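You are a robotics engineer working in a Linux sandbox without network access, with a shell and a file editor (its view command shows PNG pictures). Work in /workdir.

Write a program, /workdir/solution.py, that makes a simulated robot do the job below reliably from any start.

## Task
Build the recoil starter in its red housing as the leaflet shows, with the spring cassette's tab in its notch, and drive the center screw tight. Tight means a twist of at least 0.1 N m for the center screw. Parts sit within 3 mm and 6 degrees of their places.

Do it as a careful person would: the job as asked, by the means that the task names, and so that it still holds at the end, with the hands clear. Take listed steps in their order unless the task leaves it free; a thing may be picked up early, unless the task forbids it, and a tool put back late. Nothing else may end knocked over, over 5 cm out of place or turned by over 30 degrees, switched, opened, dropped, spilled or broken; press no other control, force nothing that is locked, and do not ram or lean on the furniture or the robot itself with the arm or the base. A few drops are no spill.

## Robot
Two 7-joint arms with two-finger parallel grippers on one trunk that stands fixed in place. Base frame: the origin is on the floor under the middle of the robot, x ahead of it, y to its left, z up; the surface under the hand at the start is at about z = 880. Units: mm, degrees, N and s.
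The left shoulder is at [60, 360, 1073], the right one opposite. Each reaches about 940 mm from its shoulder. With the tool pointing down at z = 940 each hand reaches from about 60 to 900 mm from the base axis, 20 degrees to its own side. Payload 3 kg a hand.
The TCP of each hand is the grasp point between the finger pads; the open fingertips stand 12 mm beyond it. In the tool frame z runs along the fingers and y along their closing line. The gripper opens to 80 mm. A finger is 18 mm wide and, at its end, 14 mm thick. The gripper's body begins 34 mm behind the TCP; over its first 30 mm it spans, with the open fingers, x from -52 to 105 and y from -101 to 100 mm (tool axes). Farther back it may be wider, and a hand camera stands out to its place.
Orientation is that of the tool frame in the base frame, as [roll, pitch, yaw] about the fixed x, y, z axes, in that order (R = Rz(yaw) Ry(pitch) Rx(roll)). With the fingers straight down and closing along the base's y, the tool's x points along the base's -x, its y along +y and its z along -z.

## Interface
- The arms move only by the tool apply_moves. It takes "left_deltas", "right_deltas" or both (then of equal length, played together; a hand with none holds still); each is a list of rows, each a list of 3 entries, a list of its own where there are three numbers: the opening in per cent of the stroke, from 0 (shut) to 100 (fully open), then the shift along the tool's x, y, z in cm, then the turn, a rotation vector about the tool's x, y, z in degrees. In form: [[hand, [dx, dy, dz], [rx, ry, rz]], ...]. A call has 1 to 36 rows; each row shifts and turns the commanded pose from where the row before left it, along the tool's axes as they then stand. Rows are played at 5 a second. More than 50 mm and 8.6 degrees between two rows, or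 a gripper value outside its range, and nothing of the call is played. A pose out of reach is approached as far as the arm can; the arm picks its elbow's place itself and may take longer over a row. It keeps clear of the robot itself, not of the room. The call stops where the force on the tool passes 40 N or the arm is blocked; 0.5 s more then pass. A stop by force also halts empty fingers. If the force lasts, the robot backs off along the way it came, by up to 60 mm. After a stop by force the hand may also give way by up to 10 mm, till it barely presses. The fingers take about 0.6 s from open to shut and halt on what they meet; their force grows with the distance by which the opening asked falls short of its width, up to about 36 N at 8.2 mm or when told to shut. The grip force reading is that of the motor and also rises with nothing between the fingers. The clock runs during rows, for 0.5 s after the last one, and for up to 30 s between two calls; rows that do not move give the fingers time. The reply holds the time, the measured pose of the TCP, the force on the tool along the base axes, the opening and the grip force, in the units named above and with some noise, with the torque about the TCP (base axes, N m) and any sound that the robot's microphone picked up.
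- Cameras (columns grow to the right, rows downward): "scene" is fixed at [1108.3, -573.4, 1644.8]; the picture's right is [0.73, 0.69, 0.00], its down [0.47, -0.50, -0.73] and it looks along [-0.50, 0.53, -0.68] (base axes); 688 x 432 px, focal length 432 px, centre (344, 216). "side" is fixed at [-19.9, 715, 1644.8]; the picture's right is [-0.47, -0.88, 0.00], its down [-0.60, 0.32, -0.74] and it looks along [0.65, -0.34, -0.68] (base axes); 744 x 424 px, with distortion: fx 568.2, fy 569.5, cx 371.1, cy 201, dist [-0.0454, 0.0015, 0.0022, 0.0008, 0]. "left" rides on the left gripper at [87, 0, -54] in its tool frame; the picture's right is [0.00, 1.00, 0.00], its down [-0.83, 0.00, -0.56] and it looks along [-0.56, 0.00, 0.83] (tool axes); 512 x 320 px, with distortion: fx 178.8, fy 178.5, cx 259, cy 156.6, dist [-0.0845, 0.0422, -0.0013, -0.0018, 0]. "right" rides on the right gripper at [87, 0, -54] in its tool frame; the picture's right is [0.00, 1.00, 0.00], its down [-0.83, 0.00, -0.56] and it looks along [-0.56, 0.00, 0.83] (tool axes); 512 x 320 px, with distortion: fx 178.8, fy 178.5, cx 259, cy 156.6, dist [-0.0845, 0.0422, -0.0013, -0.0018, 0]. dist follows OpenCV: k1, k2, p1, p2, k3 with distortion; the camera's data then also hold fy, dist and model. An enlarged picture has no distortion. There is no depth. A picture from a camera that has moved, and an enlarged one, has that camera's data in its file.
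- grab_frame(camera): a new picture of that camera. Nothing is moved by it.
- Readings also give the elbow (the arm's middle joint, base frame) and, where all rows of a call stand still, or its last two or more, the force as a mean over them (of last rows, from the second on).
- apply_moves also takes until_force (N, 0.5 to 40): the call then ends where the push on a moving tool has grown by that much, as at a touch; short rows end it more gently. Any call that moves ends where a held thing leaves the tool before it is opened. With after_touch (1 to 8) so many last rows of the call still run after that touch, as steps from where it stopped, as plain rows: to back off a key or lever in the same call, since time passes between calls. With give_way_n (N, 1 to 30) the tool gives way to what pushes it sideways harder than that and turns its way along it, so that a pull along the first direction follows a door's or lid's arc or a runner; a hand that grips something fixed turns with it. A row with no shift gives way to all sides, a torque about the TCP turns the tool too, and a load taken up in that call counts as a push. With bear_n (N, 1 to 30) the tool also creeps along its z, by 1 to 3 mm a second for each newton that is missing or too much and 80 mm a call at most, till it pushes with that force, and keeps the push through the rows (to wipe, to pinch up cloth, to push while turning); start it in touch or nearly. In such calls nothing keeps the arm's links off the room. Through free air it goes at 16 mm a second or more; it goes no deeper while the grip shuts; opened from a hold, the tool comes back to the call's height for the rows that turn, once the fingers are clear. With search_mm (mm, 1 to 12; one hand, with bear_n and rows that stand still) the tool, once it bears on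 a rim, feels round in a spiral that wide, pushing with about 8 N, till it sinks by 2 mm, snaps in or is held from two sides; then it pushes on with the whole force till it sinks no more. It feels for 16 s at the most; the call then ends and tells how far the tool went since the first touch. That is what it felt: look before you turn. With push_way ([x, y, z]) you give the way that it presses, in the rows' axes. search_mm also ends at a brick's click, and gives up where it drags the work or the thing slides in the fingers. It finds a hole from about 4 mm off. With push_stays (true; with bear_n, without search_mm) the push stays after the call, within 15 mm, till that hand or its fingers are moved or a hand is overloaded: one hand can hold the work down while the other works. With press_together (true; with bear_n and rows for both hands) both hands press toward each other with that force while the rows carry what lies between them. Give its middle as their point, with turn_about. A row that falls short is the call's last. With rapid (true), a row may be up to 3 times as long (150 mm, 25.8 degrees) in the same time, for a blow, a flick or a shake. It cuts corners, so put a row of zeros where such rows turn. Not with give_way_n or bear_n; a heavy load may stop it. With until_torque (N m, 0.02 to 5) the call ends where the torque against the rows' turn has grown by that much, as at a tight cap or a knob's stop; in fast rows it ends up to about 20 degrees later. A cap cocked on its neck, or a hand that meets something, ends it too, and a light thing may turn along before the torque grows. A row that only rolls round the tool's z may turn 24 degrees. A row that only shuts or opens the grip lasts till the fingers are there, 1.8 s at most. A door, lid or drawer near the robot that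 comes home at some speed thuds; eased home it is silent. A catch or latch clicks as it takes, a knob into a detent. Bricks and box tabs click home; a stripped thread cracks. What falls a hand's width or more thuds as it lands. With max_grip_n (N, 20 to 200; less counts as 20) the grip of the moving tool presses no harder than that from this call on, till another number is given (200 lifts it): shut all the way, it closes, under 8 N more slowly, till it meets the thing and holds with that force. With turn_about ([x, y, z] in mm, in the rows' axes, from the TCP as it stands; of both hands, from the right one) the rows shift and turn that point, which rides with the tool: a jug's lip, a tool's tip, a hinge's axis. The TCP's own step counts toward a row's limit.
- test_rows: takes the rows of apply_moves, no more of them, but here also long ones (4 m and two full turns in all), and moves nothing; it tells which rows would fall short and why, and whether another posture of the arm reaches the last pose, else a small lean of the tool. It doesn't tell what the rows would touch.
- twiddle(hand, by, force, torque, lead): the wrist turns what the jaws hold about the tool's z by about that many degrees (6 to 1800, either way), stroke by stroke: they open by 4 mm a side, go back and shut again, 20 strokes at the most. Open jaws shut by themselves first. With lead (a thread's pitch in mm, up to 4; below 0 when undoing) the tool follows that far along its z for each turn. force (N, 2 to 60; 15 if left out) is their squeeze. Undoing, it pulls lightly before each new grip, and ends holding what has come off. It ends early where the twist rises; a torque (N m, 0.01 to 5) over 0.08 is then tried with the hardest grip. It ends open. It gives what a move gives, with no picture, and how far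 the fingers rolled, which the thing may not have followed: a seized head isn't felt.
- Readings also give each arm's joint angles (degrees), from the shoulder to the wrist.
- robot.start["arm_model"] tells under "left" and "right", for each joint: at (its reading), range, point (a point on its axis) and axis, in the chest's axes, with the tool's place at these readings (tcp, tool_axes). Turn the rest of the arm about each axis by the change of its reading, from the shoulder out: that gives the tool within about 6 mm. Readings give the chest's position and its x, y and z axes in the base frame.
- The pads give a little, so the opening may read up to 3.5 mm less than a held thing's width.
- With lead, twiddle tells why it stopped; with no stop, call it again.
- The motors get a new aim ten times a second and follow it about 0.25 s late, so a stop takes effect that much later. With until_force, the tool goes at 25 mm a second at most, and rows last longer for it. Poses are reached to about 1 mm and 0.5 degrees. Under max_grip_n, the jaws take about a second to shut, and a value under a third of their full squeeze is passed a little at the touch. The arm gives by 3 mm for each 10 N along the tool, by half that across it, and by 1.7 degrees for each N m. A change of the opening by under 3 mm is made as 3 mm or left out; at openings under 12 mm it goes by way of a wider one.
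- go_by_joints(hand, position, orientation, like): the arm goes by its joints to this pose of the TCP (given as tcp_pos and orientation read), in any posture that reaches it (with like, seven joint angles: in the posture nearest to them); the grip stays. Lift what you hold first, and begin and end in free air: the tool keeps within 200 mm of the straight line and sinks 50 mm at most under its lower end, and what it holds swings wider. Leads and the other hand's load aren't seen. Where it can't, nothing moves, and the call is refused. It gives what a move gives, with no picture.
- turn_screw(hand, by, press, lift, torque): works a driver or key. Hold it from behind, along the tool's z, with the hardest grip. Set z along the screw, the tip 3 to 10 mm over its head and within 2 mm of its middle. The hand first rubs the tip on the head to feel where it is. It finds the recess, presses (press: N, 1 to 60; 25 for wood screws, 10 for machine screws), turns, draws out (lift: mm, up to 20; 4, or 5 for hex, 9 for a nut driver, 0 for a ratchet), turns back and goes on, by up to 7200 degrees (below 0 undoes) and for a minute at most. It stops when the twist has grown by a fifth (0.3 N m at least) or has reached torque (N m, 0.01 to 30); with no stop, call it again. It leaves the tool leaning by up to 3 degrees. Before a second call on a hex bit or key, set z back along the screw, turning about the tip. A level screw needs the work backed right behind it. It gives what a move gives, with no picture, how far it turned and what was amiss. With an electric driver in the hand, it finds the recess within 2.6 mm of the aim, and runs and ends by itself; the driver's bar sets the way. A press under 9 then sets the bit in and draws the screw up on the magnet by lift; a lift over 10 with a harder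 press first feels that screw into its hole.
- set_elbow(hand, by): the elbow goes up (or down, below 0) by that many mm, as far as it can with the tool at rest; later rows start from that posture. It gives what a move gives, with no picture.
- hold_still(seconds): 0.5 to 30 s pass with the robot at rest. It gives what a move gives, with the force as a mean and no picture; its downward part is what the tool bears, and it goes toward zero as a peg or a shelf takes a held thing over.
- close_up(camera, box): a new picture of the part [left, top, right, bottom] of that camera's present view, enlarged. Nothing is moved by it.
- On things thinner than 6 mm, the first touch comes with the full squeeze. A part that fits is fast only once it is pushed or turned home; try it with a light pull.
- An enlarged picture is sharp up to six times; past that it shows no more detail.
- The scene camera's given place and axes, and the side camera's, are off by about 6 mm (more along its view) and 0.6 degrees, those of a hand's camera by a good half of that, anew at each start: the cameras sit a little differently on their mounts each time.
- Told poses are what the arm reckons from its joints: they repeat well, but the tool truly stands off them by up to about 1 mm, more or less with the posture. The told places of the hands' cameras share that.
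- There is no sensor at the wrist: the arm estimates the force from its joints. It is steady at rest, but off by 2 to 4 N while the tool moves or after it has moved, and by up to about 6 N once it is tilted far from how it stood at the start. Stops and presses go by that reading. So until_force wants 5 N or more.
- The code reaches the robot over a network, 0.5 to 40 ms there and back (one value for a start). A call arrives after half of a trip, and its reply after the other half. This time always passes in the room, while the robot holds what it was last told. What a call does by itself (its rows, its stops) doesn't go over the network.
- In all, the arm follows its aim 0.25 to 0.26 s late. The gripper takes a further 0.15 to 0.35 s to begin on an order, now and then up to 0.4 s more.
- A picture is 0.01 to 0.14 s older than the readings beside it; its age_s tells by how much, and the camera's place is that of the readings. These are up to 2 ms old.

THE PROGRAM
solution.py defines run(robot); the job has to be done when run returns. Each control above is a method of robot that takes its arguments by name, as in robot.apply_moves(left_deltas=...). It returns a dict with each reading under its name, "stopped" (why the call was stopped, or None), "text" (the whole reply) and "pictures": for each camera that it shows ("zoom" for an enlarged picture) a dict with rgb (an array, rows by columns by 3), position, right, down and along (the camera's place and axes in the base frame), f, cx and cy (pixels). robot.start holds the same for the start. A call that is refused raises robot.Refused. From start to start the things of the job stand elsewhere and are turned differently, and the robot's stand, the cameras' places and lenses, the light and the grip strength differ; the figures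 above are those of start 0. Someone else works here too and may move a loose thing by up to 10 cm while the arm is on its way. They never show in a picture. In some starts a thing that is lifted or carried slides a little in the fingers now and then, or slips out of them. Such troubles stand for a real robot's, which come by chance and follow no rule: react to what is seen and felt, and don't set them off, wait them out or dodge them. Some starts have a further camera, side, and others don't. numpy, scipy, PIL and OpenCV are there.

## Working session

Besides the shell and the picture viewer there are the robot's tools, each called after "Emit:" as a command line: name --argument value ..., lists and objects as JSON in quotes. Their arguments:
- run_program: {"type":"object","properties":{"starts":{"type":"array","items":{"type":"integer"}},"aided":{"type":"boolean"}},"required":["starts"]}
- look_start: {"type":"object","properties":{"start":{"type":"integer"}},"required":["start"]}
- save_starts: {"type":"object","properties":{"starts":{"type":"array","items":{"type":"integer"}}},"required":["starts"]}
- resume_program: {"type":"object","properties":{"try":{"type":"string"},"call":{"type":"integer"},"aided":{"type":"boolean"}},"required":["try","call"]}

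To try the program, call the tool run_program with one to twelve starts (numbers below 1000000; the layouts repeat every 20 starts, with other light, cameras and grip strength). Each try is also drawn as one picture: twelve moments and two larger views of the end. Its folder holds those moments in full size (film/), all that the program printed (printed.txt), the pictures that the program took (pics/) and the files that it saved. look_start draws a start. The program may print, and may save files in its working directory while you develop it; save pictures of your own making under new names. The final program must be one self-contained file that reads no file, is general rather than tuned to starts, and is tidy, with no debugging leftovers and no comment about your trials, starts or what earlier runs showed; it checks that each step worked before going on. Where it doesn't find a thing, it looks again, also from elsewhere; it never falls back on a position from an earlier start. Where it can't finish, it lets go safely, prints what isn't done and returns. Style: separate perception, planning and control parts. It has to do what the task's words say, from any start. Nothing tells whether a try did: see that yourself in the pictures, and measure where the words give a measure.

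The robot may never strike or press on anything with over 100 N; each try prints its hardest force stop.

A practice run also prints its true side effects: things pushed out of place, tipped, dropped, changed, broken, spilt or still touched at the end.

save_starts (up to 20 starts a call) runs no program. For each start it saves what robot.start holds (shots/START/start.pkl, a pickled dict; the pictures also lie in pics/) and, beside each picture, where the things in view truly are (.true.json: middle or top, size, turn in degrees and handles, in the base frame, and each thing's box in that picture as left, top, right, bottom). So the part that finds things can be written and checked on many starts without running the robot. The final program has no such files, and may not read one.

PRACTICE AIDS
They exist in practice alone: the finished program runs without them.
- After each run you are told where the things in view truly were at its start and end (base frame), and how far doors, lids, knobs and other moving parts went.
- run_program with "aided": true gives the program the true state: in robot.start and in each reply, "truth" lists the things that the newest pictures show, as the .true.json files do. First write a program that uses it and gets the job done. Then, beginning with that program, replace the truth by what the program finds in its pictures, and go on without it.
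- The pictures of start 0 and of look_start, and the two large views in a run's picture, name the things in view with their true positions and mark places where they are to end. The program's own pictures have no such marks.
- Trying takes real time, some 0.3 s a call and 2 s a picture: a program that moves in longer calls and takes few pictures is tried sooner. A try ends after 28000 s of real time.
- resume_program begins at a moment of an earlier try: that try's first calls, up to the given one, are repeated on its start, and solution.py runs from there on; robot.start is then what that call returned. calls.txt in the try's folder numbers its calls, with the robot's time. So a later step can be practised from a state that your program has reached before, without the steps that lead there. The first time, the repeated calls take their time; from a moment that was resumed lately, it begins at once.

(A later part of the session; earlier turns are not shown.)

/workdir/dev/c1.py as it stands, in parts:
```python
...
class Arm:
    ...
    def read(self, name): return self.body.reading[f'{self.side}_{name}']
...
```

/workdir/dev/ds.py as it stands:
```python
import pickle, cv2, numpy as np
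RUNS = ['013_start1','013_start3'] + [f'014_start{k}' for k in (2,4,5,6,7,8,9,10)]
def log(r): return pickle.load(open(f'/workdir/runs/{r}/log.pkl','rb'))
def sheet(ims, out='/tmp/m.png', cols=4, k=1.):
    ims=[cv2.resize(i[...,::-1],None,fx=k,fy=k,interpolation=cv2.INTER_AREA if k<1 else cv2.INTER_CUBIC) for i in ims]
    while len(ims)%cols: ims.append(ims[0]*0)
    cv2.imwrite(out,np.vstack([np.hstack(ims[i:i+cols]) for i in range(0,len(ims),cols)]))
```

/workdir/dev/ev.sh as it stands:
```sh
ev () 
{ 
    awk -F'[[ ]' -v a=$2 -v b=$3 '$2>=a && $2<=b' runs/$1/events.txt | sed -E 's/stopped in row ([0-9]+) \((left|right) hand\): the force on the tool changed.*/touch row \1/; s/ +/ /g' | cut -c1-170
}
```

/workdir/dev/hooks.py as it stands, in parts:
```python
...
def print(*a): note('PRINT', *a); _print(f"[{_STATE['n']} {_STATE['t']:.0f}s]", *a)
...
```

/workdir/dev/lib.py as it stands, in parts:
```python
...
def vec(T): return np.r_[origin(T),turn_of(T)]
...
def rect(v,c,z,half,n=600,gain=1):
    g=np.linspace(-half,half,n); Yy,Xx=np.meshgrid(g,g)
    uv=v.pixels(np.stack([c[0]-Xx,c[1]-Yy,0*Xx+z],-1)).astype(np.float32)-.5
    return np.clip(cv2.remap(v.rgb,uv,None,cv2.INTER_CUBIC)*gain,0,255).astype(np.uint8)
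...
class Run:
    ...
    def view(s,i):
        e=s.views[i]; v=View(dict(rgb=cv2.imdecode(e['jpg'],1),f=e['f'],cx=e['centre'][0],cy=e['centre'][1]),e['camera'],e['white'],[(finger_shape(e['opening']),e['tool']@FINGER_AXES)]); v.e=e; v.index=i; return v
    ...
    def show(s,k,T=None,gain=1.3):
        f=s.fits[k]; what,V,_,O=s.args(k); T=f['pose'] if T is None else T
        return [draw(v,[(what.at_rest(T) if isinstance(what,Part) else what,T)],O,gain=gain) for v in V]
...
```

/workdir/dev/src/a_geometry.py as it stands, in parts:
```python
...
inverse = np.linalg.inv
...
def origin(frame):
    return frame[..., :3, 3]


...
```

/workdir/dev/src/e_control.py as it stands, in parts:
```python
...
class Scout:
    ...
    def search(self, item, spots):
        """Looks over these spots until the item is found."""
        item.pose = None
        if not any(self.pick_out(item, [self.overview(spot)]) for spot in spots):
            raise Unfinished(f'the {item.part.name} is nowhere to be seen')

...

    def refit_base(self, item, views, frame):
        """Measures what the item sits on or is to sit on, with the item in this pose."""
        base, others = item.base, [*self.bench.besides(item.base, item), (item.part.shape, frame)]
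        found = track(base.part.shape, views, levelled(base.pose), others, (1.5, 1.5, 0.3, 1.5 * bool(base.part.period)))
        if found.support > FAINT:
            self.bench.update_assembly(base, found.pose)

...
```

View /tmp/m.png

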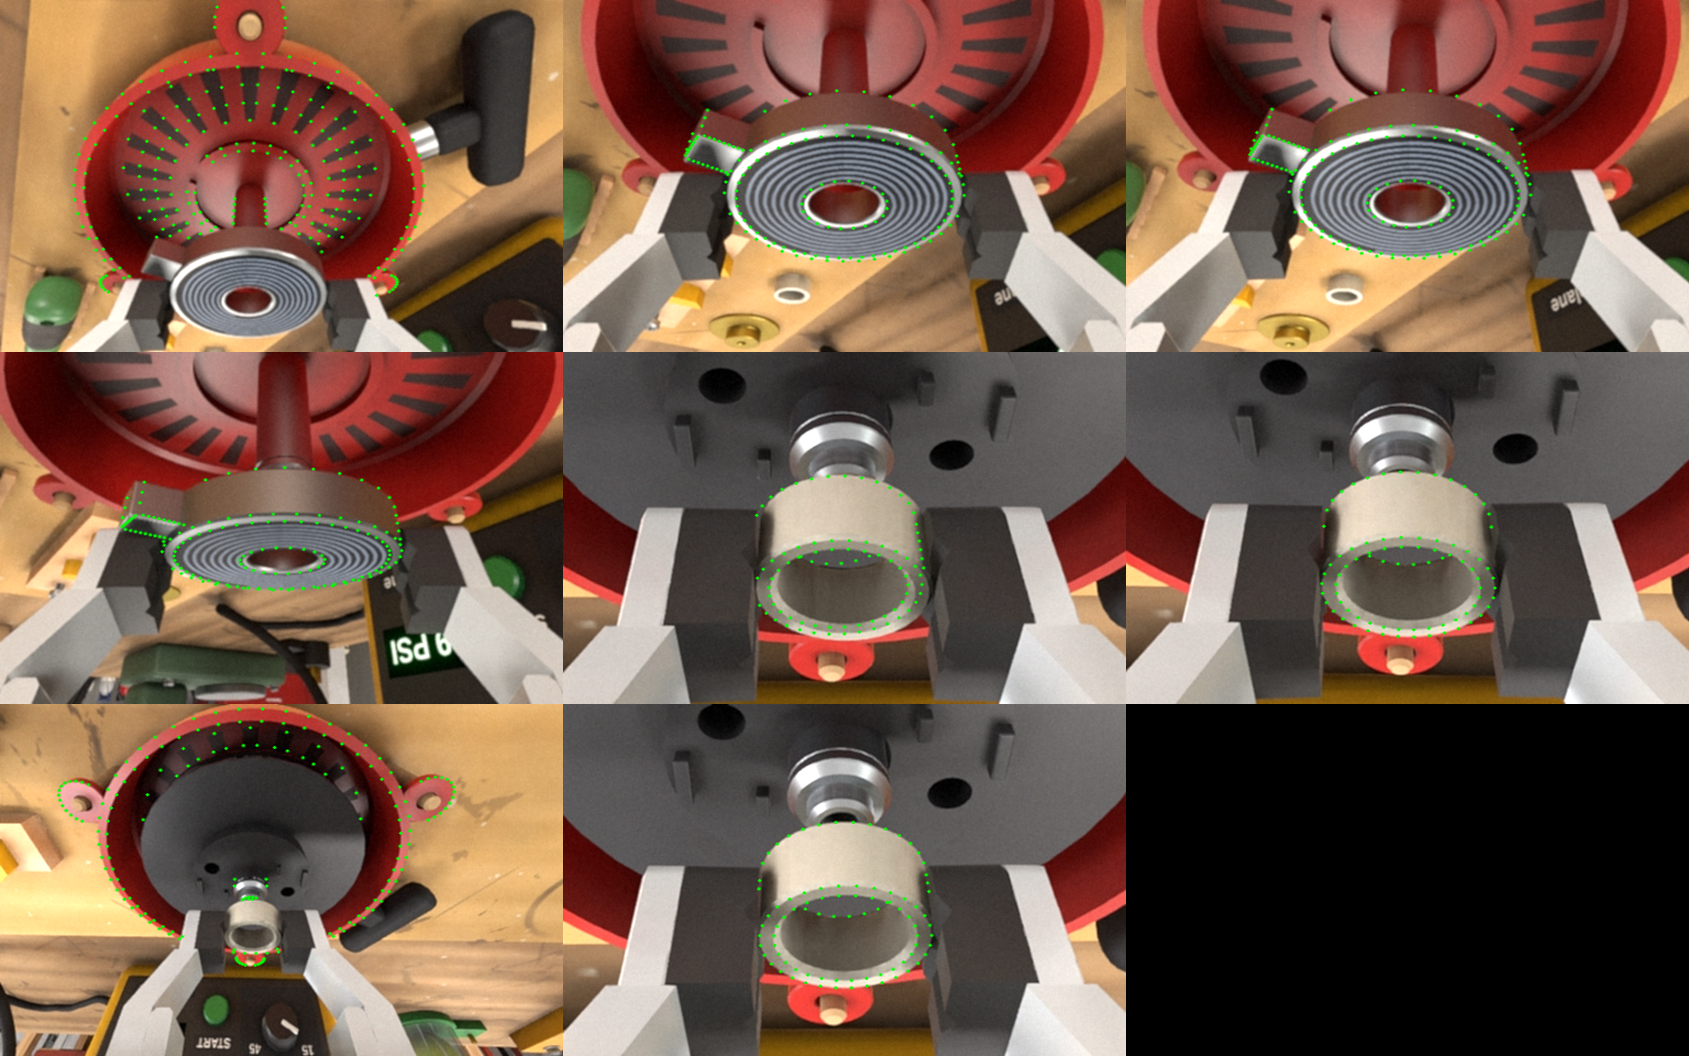

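```bash
cd /workdir; . dev/ev.sh; cat > dev/pecks.py <<'EOF'
import sys,re
for r in sys.argv[1:]:
    out=[];cur=[];on=False
    for l in open(r+'/events.txt'):
        if 'measure_held' in l: on=True; cur.append('-'); name=l.split('track ')[1].split(' measure')[0].split()[-1]
        m=re.search(r'stopped in row (\d+)',l)
        if m and on: cur[-1]=m[1]
        if 'INSERTED' in l or ('PRINT' in l and on):
            z=re.search(r'\[([^\]]*)\] \[',l[15:]) if 'INSERTED' in l else None
            out.append(f"{name}:{','.join(cur)}({z[1].split()[-1] if z else 'X'})"); cur=[]; on=False
    print(r[5:],' '.join(out))
EOF
python dev/pecks.py runs/018*; ev 018_start15 440 530 | grep -v settled | sed -E 's/\[[0-9]+ [0-9]+s\] torque/T/' | cut -c1-150
```

```text
018_start13 cassette:36(0.3) reel:-(0.4) collar:-(-0.2) pawl:-(-0.2) pawl:-(-0.4) plate:-(-0.7) screw:-(-0.7)
018_start14 cassette:-(0.3) reel:-(0.4) collar:10,14,12,-,11,14,12(X) collar:14(0.1) pawl:-(-0.6) pawl:-(-0.1) plate:-(-0.8) screw:-(-0.3)
018_start15 cassette:36(0.9) reel:-(0.2) collar:14,14,12,14,10,-,14(1.4) pawl:-(-0.) pawl:-(-0.4) plate:-(-0.7) screw:-(-0.1)
018_start16 cassette:36(0.7) reel:22,-(-0.1) collar:-(0.2) pawl:-(-0.4) pawl:-(-0.6) plate:8(-0.2) screw:10(1.1)
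018_start17 cassette:36(-0.1) reel:22,21,20,-(-0.1) collar:14(1.3) pawl:-(-0.) pawl:-(-0.4) plate:-(-0.8) screw:-(-0.5)
018_start18 cassette:35,10,34,15,35,36,36(X) cassette:36(0.5) reel:-(0.3) collar:-(0.5) pawl:-(-0.5) pawl:-(-0.) plate:-(-1.1) screw:10(1.)
[442 734s] #136 refine friction plate measure_bit sup 0.56 [768.4, -20.1, 937.1, -0.5, -0.6, -0.0] d [-0.2 -1.3 -0. -0.3 -0.2 -0. ] 0.0s
[442 734s] #137 track screwdriver measure_bit sup 0.80 [768.8, -25.8, 954.9, 0.9, 0.1, -91.3] d [-0.2 -7.2 -1.7 0.6 -0.6 -0. ] 0.2s
[452 743s] #138 refine friction plate measure_bit sup 0.59 [767.7, -19.7, 937.6, -0.4, -0.4, -0.0] d [-0.9 -0.9 0.5 -0.2 -0. -0. ] 0.0s
[452 743s] #139 track screwdriver measure_bit sup 0.87 [768.0, -19.6, 957.3, 0.2, 0.8, -91.3] d [-1. -0.8 0.6 0.4 0.3 0. ] 0.2s
[459 751s] ! apply_moves ["touch row 7
T -0.07 yaw 89.0 tip [769.3 -19.5 954.1]
T -0.05 yaw 83.0 tip [769.9 -19.2 954.2]
T -0.14 yaw 78.0 tip [770. -19.2 953.9]
T -0.09 yaw 71.0 tip [770.6 -19.1 954.2]
T -0.09 yaw 65.0 tip [770.5 -19.3 954. ]
T -0.09 yaw 59.0 tip [770.6 -19.5 954. ]
T 0.07 yaw 53.0 tip [770.3 -20. 954.1]
T 0.06 yaw 47.0 tip [770.4 -20.4 954.2]
T 0.1 yaw 41.0 tip [769.9 -20.5 954.1]
T 0.03 yaw 35.0 tip [769.9 -20.6 954.1]
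T 0.09 yaw 29.0 tip [770. -20.8 954. ]
T -0.05 yaw 23.0 tip [770. -20.7 954. ]
T -0.01 yaw 18.0 tip [769.4 -18.4 952.1]
T 0.07 yaw 12.0 tip [769.4 -18.8 952. ]
T -0.07 yaw 6.0 tip [769.2 -19. 951.8]
T -0.15 yaw -1.0 tip [769.5 -19.4 951.9]
T -0.04 yaw -6.0 tip [769.1 -19.6 951.9]
T -0.11 yaw -0.0 tip [769.2 -19.3 951.7]
[478 784s] STROKE False -0.19 [768.8 -20. 964.8]
[483 792s] #140 refine friction plate measure_bit sup 0.62 [767.8, -19.8, 937.7, -1.0, -0.8, -0.0] d [-0.9 -1.1 0.5 -0.8 -0.4 -0. ] 0.0s
[483 792s] #141 track screwdriver measure_bit sup 0.76 [767.8, -20.9, 961.7, 0.0, 0.6, -91.3] d [-0.1 -1.2 0. 0.3 0.1 -0. ] 0.2s
[490 800s] ! apply_moves ["touch row 8
T -0.03 yaw 89.0 tip [768.9 -18.9 953.6]
T -0.11 yaw 83.0 tip [769.5 -19. 953.7]
T -0.13 yaw 77.0 tip [770.1 -18.8 953.6]
T -0.03 yaw 71.0 tip [770.5 -19. 953.6]
T 0.12 yaw 65.0 tip [770.2 -19.2 953.5]
T -0.06 yaw 58.0 tip [770.3 -19.6 953.5]
T -0.08 yaw 53.0 tip [770.4 -19.8 953.5]
T 0.12 yaw 47.0 tip [769.5 -18.5 951.6]
T 0.11 yaw 41.0 tip [769.4 -19.3 951.6]
T -0.11 yaw 35.0 tip [769.8 -19.3 951.6]
T -0.13 yaw 29.0 tip [769.6 -19.5 951.6]
T -0.22 yaw 23.0 tip [769.7 -19.7 951.5]
T -0.06 yaw 17.0 tip [769.6 -20.2 951.4]
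T 0.01 yaw 11.0 tip [769.6 -20. 951.5]
T -0.01 yaw 4.0 tip [769.6 -20.3 951.5]
T -0.09 yaw -1.0 tip [769.4 -20.5 951.5]
T -0.05 yaw -7.0 tip [769.1 -20.7 951.4]
T -0.13 yaw -2.0 tip [769.3 -20.4 951.5]
[509 834s] STROKE False -0.21 [768.6 -19.3 963.8]
[514 842s] #142 refine friction plate measure_bit sup 0.64 [767.8, -19.4, 937.5, -0.2, -0.5, 0.0] d [-0.9 -0.7 0.3 -0. -0.1 0. ] 0.0s
[514 842s] #143 track screwdriver measure_bit sup 0.78 [766.7, -19.4, 961.2, 1.0, 1.9, -91.1] d [-1.1 -2.3 0.5 1.9 0.5 -0. ] 0.2s
[524 851s] #144 refine friction plate measure_bit sup 0.61 [767.6, -18.6, 938.0, -0.3, -0.3, 0.0] d [-1. 0.1 0.9 -0. 0.1 -0. ] 0.0s
[524 851s] #145 track screwdriver measure_bit sup 0.86 [767.2, -18.9, 957.7, -1.1, -1.6, -91.1] d [-2.5 0. 0.8 -1.6 -0.1 -0. ] 0.2s
```

```bash
cd /workdir; . dev/ev.sh; for s in 13 14 15 16 17 18; do echo == $s; awk '/SITS center/{on=1} /identify screwdriver/{on=0} on' runs/018_start$s/events.txt | grep -E "twiddle|screw\* inspect|plate refit" | sed -E 's/ d \[.*//; s/ +/ /g; s/track //; s/refit_base//' | cut -c1-140 | sed -E 's/^\[[0-9]+ [0-9]+s\] (#[0-9]+ )?//' | awk '/twiddle/{print; next} /plate/{p=$7; next} {print "   left", $8+13.7-p-10.9, "sup", $5}'; done; cat > /tmp/t.py <<'EOF'
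exec(open('/workdir/dev/lib.py').read())
R=Run('018_start14'); ims=[]
for k,f in enumerate(R.fits):
    if f['name']=='rope reel' and f['caller']=='inspect':
        V=[R.view(i) for i in f['views']]; T=f['pose']; print(vec(T))
        for v in (V[0],V[2]):
            for z in (22.75,): ims.append(rect(v,origin(T)[:2],origin(T)[2]+z,35,700,2.2))
sheet(ims,cols=2)
EOF
OMP_NUM_THREADS=1 python /tmp/t.py
```

```text
== 13
! twiddle ['fingers rolled: 972.0', 'strokes: 7']
   left 3.3 sup 0.83
! twiddle ['fingers rolled: 972.0', 'strokes: 7']
   left 0.6 sup 0.79
! twiddle ['fingers rolled: 341.0', 'strokes: 6', 'stopped: it turns too hard, or the strokes slip, at about 0.17 N m']
   left -0.1 sup 0.75
== 14
! twiddle ['fingers rolled: 972.0', 'strokes: 7']
   left 3.2 sup 0.85
! twiddle ['fingers rolled: 972.0', 'strokes: 7']
   left 0.5 sup 0.74
! twiddle ['fingers rolled: 458.0', 'strokes: 6']
   left -0.1 sup 0.83
== 15
! twiddle ['fingers rolled: 972.0', 'strokes: 7']
   left 3.3 sup 0.77
! twiddle ['fingers rolled: 972.0', 'strokes: 7']
   left 0.5 sup 0.81
! twiddle ['fingers rolled: 333.0', 'strokes: 6', 'stopped: it turns too hard, or the strokes slip, at about 0.22 N m']
   left -0.1 sup 0.85
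== 16
! twiddle ['fingers rolled: 972.0', 'strokes: 7']
   left 3.3 sup 0.67
! twiddle ['fingers rolled: 972.0', 'strokes: 7']
   left 0.5 sup 0.77
! twiddle ['fingers rolled: 292.0', 'strokes: 5', 'stopped: it turns too hard, or the strokes slip, at about 0.16 N m']
   left -0.2 sup 0.72
== 17
! twiddle ['fingers rolled: 972.0', 'strokes: 7']
   left 3.3 sup 0.84
! twiddle ['fingers rolled: 972.0', 'strokes: 7']
   left 0.5 sup 0.82
! twiddle ['fingers rolled: 334.0', 'strokes: 6', 'stopped: it turns too hard, or the strokes slip, at about 0.16 N m']
   left -2.30926e-14 sup 0.69
== 18
! twiddle ['fingers rolled: 972.0', 'strokes: 7']
   left 3.2 sup 0.84
! twiddle ['fingers rolled: 972.0', 'strokes: 7']
   left 0.7 sup 0.66
! twiddle ['fingers rolled: 335.0', 'strokes: 5', 'stopped: it turns too hard, or the strokes slip, at about 0.18 N m']
   left 0.1 sup 0.75
[769.12 -19.15 904.09  -0.01  -0.32   0.43]
```

View /tmp/m.png

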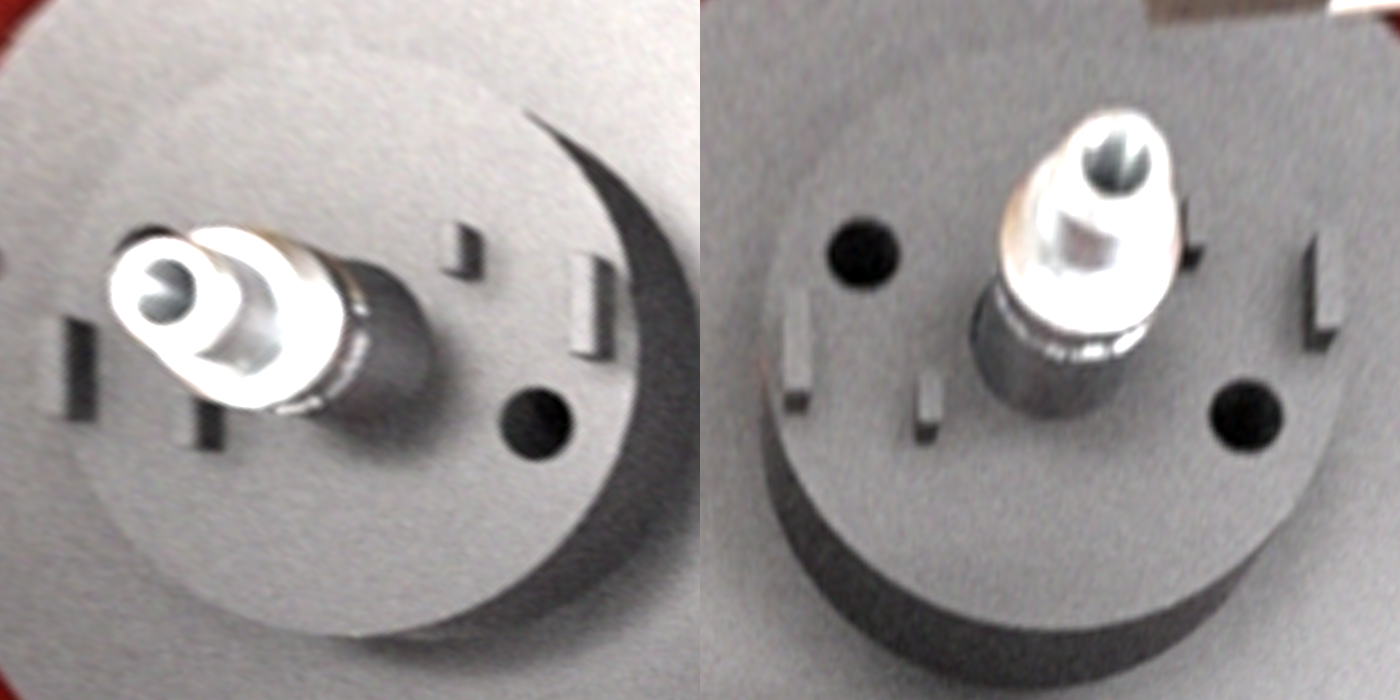

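```bash
cd /workdir; cat > dev/strokes.py <<'EOF'
import sys,re
for r in sys.argv[1:]:
    print('==',r); cur=[]
    for l in open(r+'/events.txt'):
        m=re.search(r'torque (\S+) yaw (\S+) tip \[\s*(\S+)\s+(\S+)\s+(\S+)\s*\]',l)
        if m: cur.append([float(a) for a in m.groups()])
        if 'screwdriver measure_bit' in l: print('   ',re.sub(r' +',' ',l.split('measure_bit')[1].strip())[:90])
        if 'STROKE' in l: print('  xy',cur[0][2:4],cur[-1][2:4],' '.join('%.1f/%d'%(c[4]-950,100*c[0]) for c in cur),l.split('STROKE')[1][:12]); cur=[]
EOF
python dev/strokes.py runs/018*; cat > /tmp/t.py <<'EOF'
exec(open('/workdir/dev/lib.py').read())
R=Run('018_start15'); ims=[]
for k in (139,141,145):
    ims+=[i[40:280,130:390] for i in R.show(k,gain=1.)]
sheet(ims,cols=3,k=2)
EOF
OMP_NUM_THREADS=1 python /tmp/t.py
```

```text
== runs/018_start13
    sup 0.77 [764.4, -19.2, 964.5, -0.7, 1.4, -91.3] d [-3.7 1.6 -0.7 0.7 1.5 -0. ] 0.2s
    sup 0.81 [769.3, -21.1, 956.5, 0.3, -0.7, -91.3] d [ 1.2 -0. -0.5 -0.2 -0.6 -0. ] 0.2s
  xy [768.1, -20.8] [768.2, -19.3] 0.9/17 0.9/11 0.9/-3 0.5/-10 -0.1/-8 -0.1/2 -0.2/17 0.0/20 -0.1/31 0.0/40 -0.1/47 -0.2/53 -0.2/66 -0.1/70 -0.1/79 -0.1/74 -0.2/71 0.0/2  True -0.12 
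== runs/018_start14
    sup 0.84 [768.9, -18.9, 964.5, 0.4, -0.3, -91.1] d [ 0. 1.5 -0.9 0.4 -0.6 0. ] 0.2s
    sup 0.84 [768.3, -20.4, 956.5, -0.0, 0.1, -91.5] d [-0.8 0.2 -1. 0.1 0.1 -0. ] 0.2s
  xy [768.9, -19.8] [769.5, -20.9] 0.9/-22 1.0/-23 1.1/-40 0.6/-28 0.1/-46 0.4/-17 0.3/-6 0.3/-5 0.3/20 0.3/-2 0.2/31 0.1/15 0.0/25 -0.4/26 -0.3/44 -0.6/57 -0.4/-28  True -0.43 
== runs/018_start15
    sup 0.85 [770.2, -7.7, 968.2, 0.6, -1.3, -91.4] d [ 1.2 10.8 2.4 -0.6 -1.2 -0. ] 0.2s
    sup 0.80 [768.8, -25.8, 954.9, 0.9, 0.1, -91.3] d [-0.2 -7.2 -1.7 0.6 -0.6 -0. ] 0.2s
    sup 0.87 [768.0, -19.6, 957.3, 0.2, 0.8, -91.3] d [-1. -0.8 0.6 0.4 0.3 0. ] 0.2s
  xy [769.3, -19.5] [769.2, -19.3] 4.1/-7 4.2/-5 3.9/-14 4.2/-9 4.0/-9 4.0/-9 4.1/7 4.2/6 4.1/10 4.1/3 4.0/9 4.0/-5 2.1/-1 2.0/7 1.8/-7 1.9/-15 1.9/-4 1.7/-11  False -0.19
    sup 0.76 [767.8, -20.9, 961.7, 0.0, 0.6, -91.3] d [-0.1 -1.2 0. 0.3 0.1 -0. ] 0.2s
  xy [768.9, -18.9] [769.3, -20.4] 3.6/-3 3.7/-11 3.6/-13 3.6/-3 3.5/12 3.5/-6 3.5/-8 1.6/12 1.6/11 1.6/-11 1.6/-13 1.5/-22 1.4/-6 1.5/1 1.5/-1 1.5/-9 1.4/-5 1.5/-13  False -0.21
    sup 0.78 [766.7, -19.4, 961.2, 1.0, 1.9, -91.1] d [-1.1 -2.3 0.5 1.9 0.5 -0. ] 0.2s
    sup 0.86 [767.2, -18.9, 957.7, -1.1, -1.6, -91.1] d [-2.5 0. 0.8 -1.6 -0.1 -0. ] 0.2s
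  xy [768.4, -19.4] [769.2, -19.3] 3.5/4 3.5/1 3.6/-4 4.0/-6 3.8/-8 3.8/-12 3.7/-13 3.7/-11 3.7/-10 3.5/-10 1.6/-4 1.5/-7 1.4/-6 1.5/-2 1.5/-7 1.6/-8 1.5/-5 1.7/2  False -0.16
    sup 0.77 [767.6, -19.0, 961.8, -0.0, 0.2, -91.4] d [-1.2 -0.8 0.6 -0.3 -0.4 0. ] 0.2s
  xy [768.8, -19.0] [769.7, -20.0] 3.8/-10 3.8/-13 4.0/0 3.9/4 3.8/6 3.9/-7 3.8/-4 3.6/-6 4.0/-2 4.0/6 1.9/16 1.7/-2 1.7/2 1.6/9 1.8/1 1.8/0 1.7/-8 1.7/16  False 0.05 
    sup 0.85 [766.7, -18.6, 962.6, -0.3, 0.6, -91.1] d [-1.2 -1.1 0.8 -0. 0.3 0. ] 0.2s
  xy [768.6, -17.7] [769.6, -20.3] 0.8/0 0.9/-12 1.0/-7 0.7/-12 0.0/-8 0.0/-2 0.0/24 0.0/28 0.1/28 0.0/45 0.0/50 0.2/51 0.0/59 0.0/78 -0.1/-12  True -0.11 
== runs/018_start16
    sup 0.72 [769.6, -19.5, 965.8, 0.4, -0.4, -91.6] d [ 1.9 0. 1.4 -0. -0.4 0. ] 0.2s
    sup 0.82 [767.4, -19.3, 954.3, 1.1, -0.2, -91.2] d [ 0.1 1.1 -1.1 0.6 -0.6 0. ] 0.2s
  xy [767.2, -18.9] [769.1, -20.2] 1.3/-18 1.2/-10 0.6/-8 0.2/14 0.0/13 -0.1/12 -0.2/-7 -0.3/22 -0.4/36 -0.6/25 -0.7/41 -0.9/56 -0.9/49 -1.0/57 -0.9/69 -1.0/-1  True -0.19 
== runs/018_start17
    sup 0.75 [767.5, -19.2, 965.2, -0.4, 0.1, -91.7] d [-1.1 2.2 -0.4 -0.2 0.2 0. ] 0.2s
    sup 0.75 [769.5, -20.9, 957.6, -1.6, -1.7, -91.2] d [ 2.5 0.7 -0.2 -1.9 -0.3 -0. ] 0.2s
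    sup 0.82 [768.3, -17.8, 958.2, 1.7, 2.2, -91.3] d [ 0.1 3.1 0.3 2.4 0.5 -0. ] 0.2s
    sup 0.82 [769.8, -20.5, 957.3, -0.3, -0.8, -91.4] d [ 1.9 0.2 0.2 -0.5 -0.3 0. ] 0.2s
  xy [768.8, -20.4] [768.5, -19.8] 0.8/-28 0.9/-24 0.9/-21 0.4/-36 0.0/-41 0.1/-5 0.2/7 0.0/22 0.0/15 -0.1/16 0.1/33 -0.2/18 0.1/43 -0.1/61 0.2/-27  True -0.31 
== runs/018_start18
    sup 0.73 [767.4, -17.9, 967.1, 0.2, -0.2, -91.6] d [-0.7 1.8 0.1 0.2 -0.1 0. ] 0.2s
    sup 0.83 [766.4, -20.7, 958.1, 0.4, 0.2, -91.6] d [-0.8 -0.6 -1.1 0.3 -0.3 -0. ] 0.2s
  xy [768.4, -18.9] [768.7, -19.5] 6.1/-8 5.9/-3 5.8/-16 5.4/-15 4.9/-4 4.8/4 4.8/21 4.6/2 4.6/14 4.5/31 4.4/49 4.3/45 4.1/37 4.0/46 3.8/52 3.7/62 3.6/75 3.8/-39  True -0.34 
```

View /tmp/m.png

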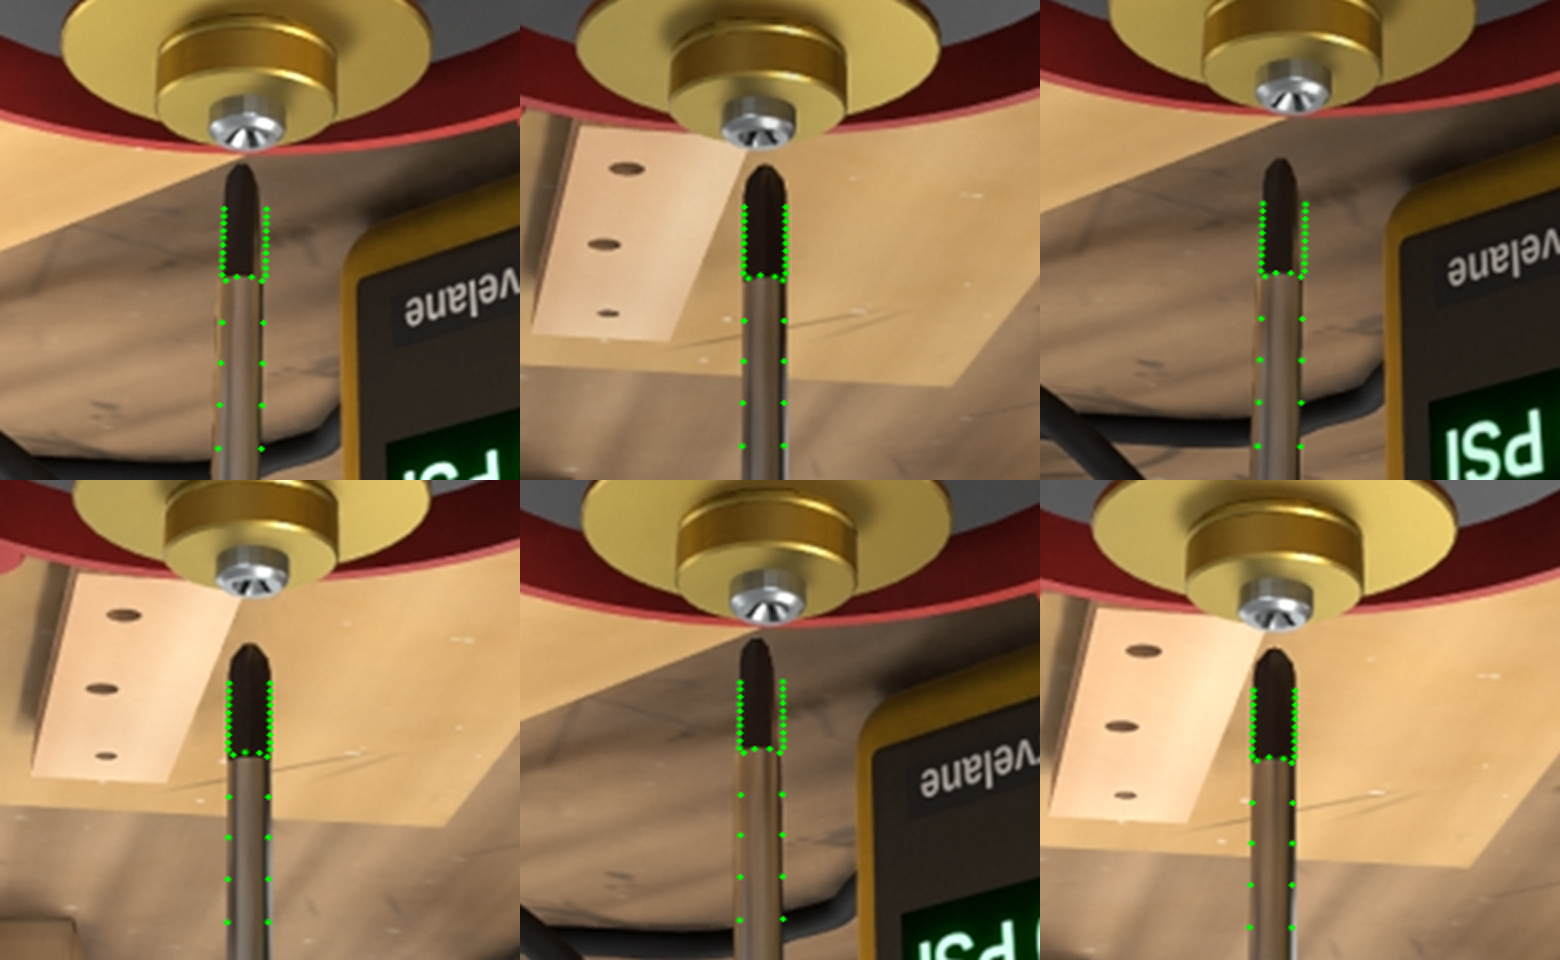

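```bash
cd /workdir; grep -h -B3 "did not shut" runs/018_start17/events.txt | cut -c1-150; cat > /tmp/t.py <<'EOF'
exec(open('/workdir/dev/lib.py').read())
R=Run('018_start14'); ims=[]
f=[f for f in R.fits if f['name']=='screwdriver' and f['kind']=='identify'][1]
for i in f['views']: ims.append(rect(R.view(i),(694,-200),897,60,600,1.2))
f=[f for f in R.fits if f['name']=='screwdriver' and f['caller']=='take'][0]; v=R.view(f['views'][0])
ims.append(cv2.resize(v.rgb.astype(np.uint8)[:,96:416],(600,600)))
print(vec(v.e['tool']), vec(inverse(f['pose'])@v.e['tool']))
sheet(ims,cols=3)
EOF
OMP_NUM_THREADS=1 python /tmp/t.py
```

```text
[376 675s]   #120 track screwdriver take sup 0.88 [693.6, -353.0, 896.9, -67.6, -67.0, -70.9] d [ 1.2 -0.2  0.1 -0.1 -0.   0.1] 0.1s
[382 680s]     settled [ 0.2 -0.2 -0. ] [0.1 0.2 0.1]
[385 685s]     grip 39.7
[386 686s] PRINT Trying again: the fingers did not shut on the screwdriver.
[ 694.23 -180.54  936.94  105.88 -106.07   35.37] [ 32.07  -0.35 169.74 163.1    0.09 -76.01]
```

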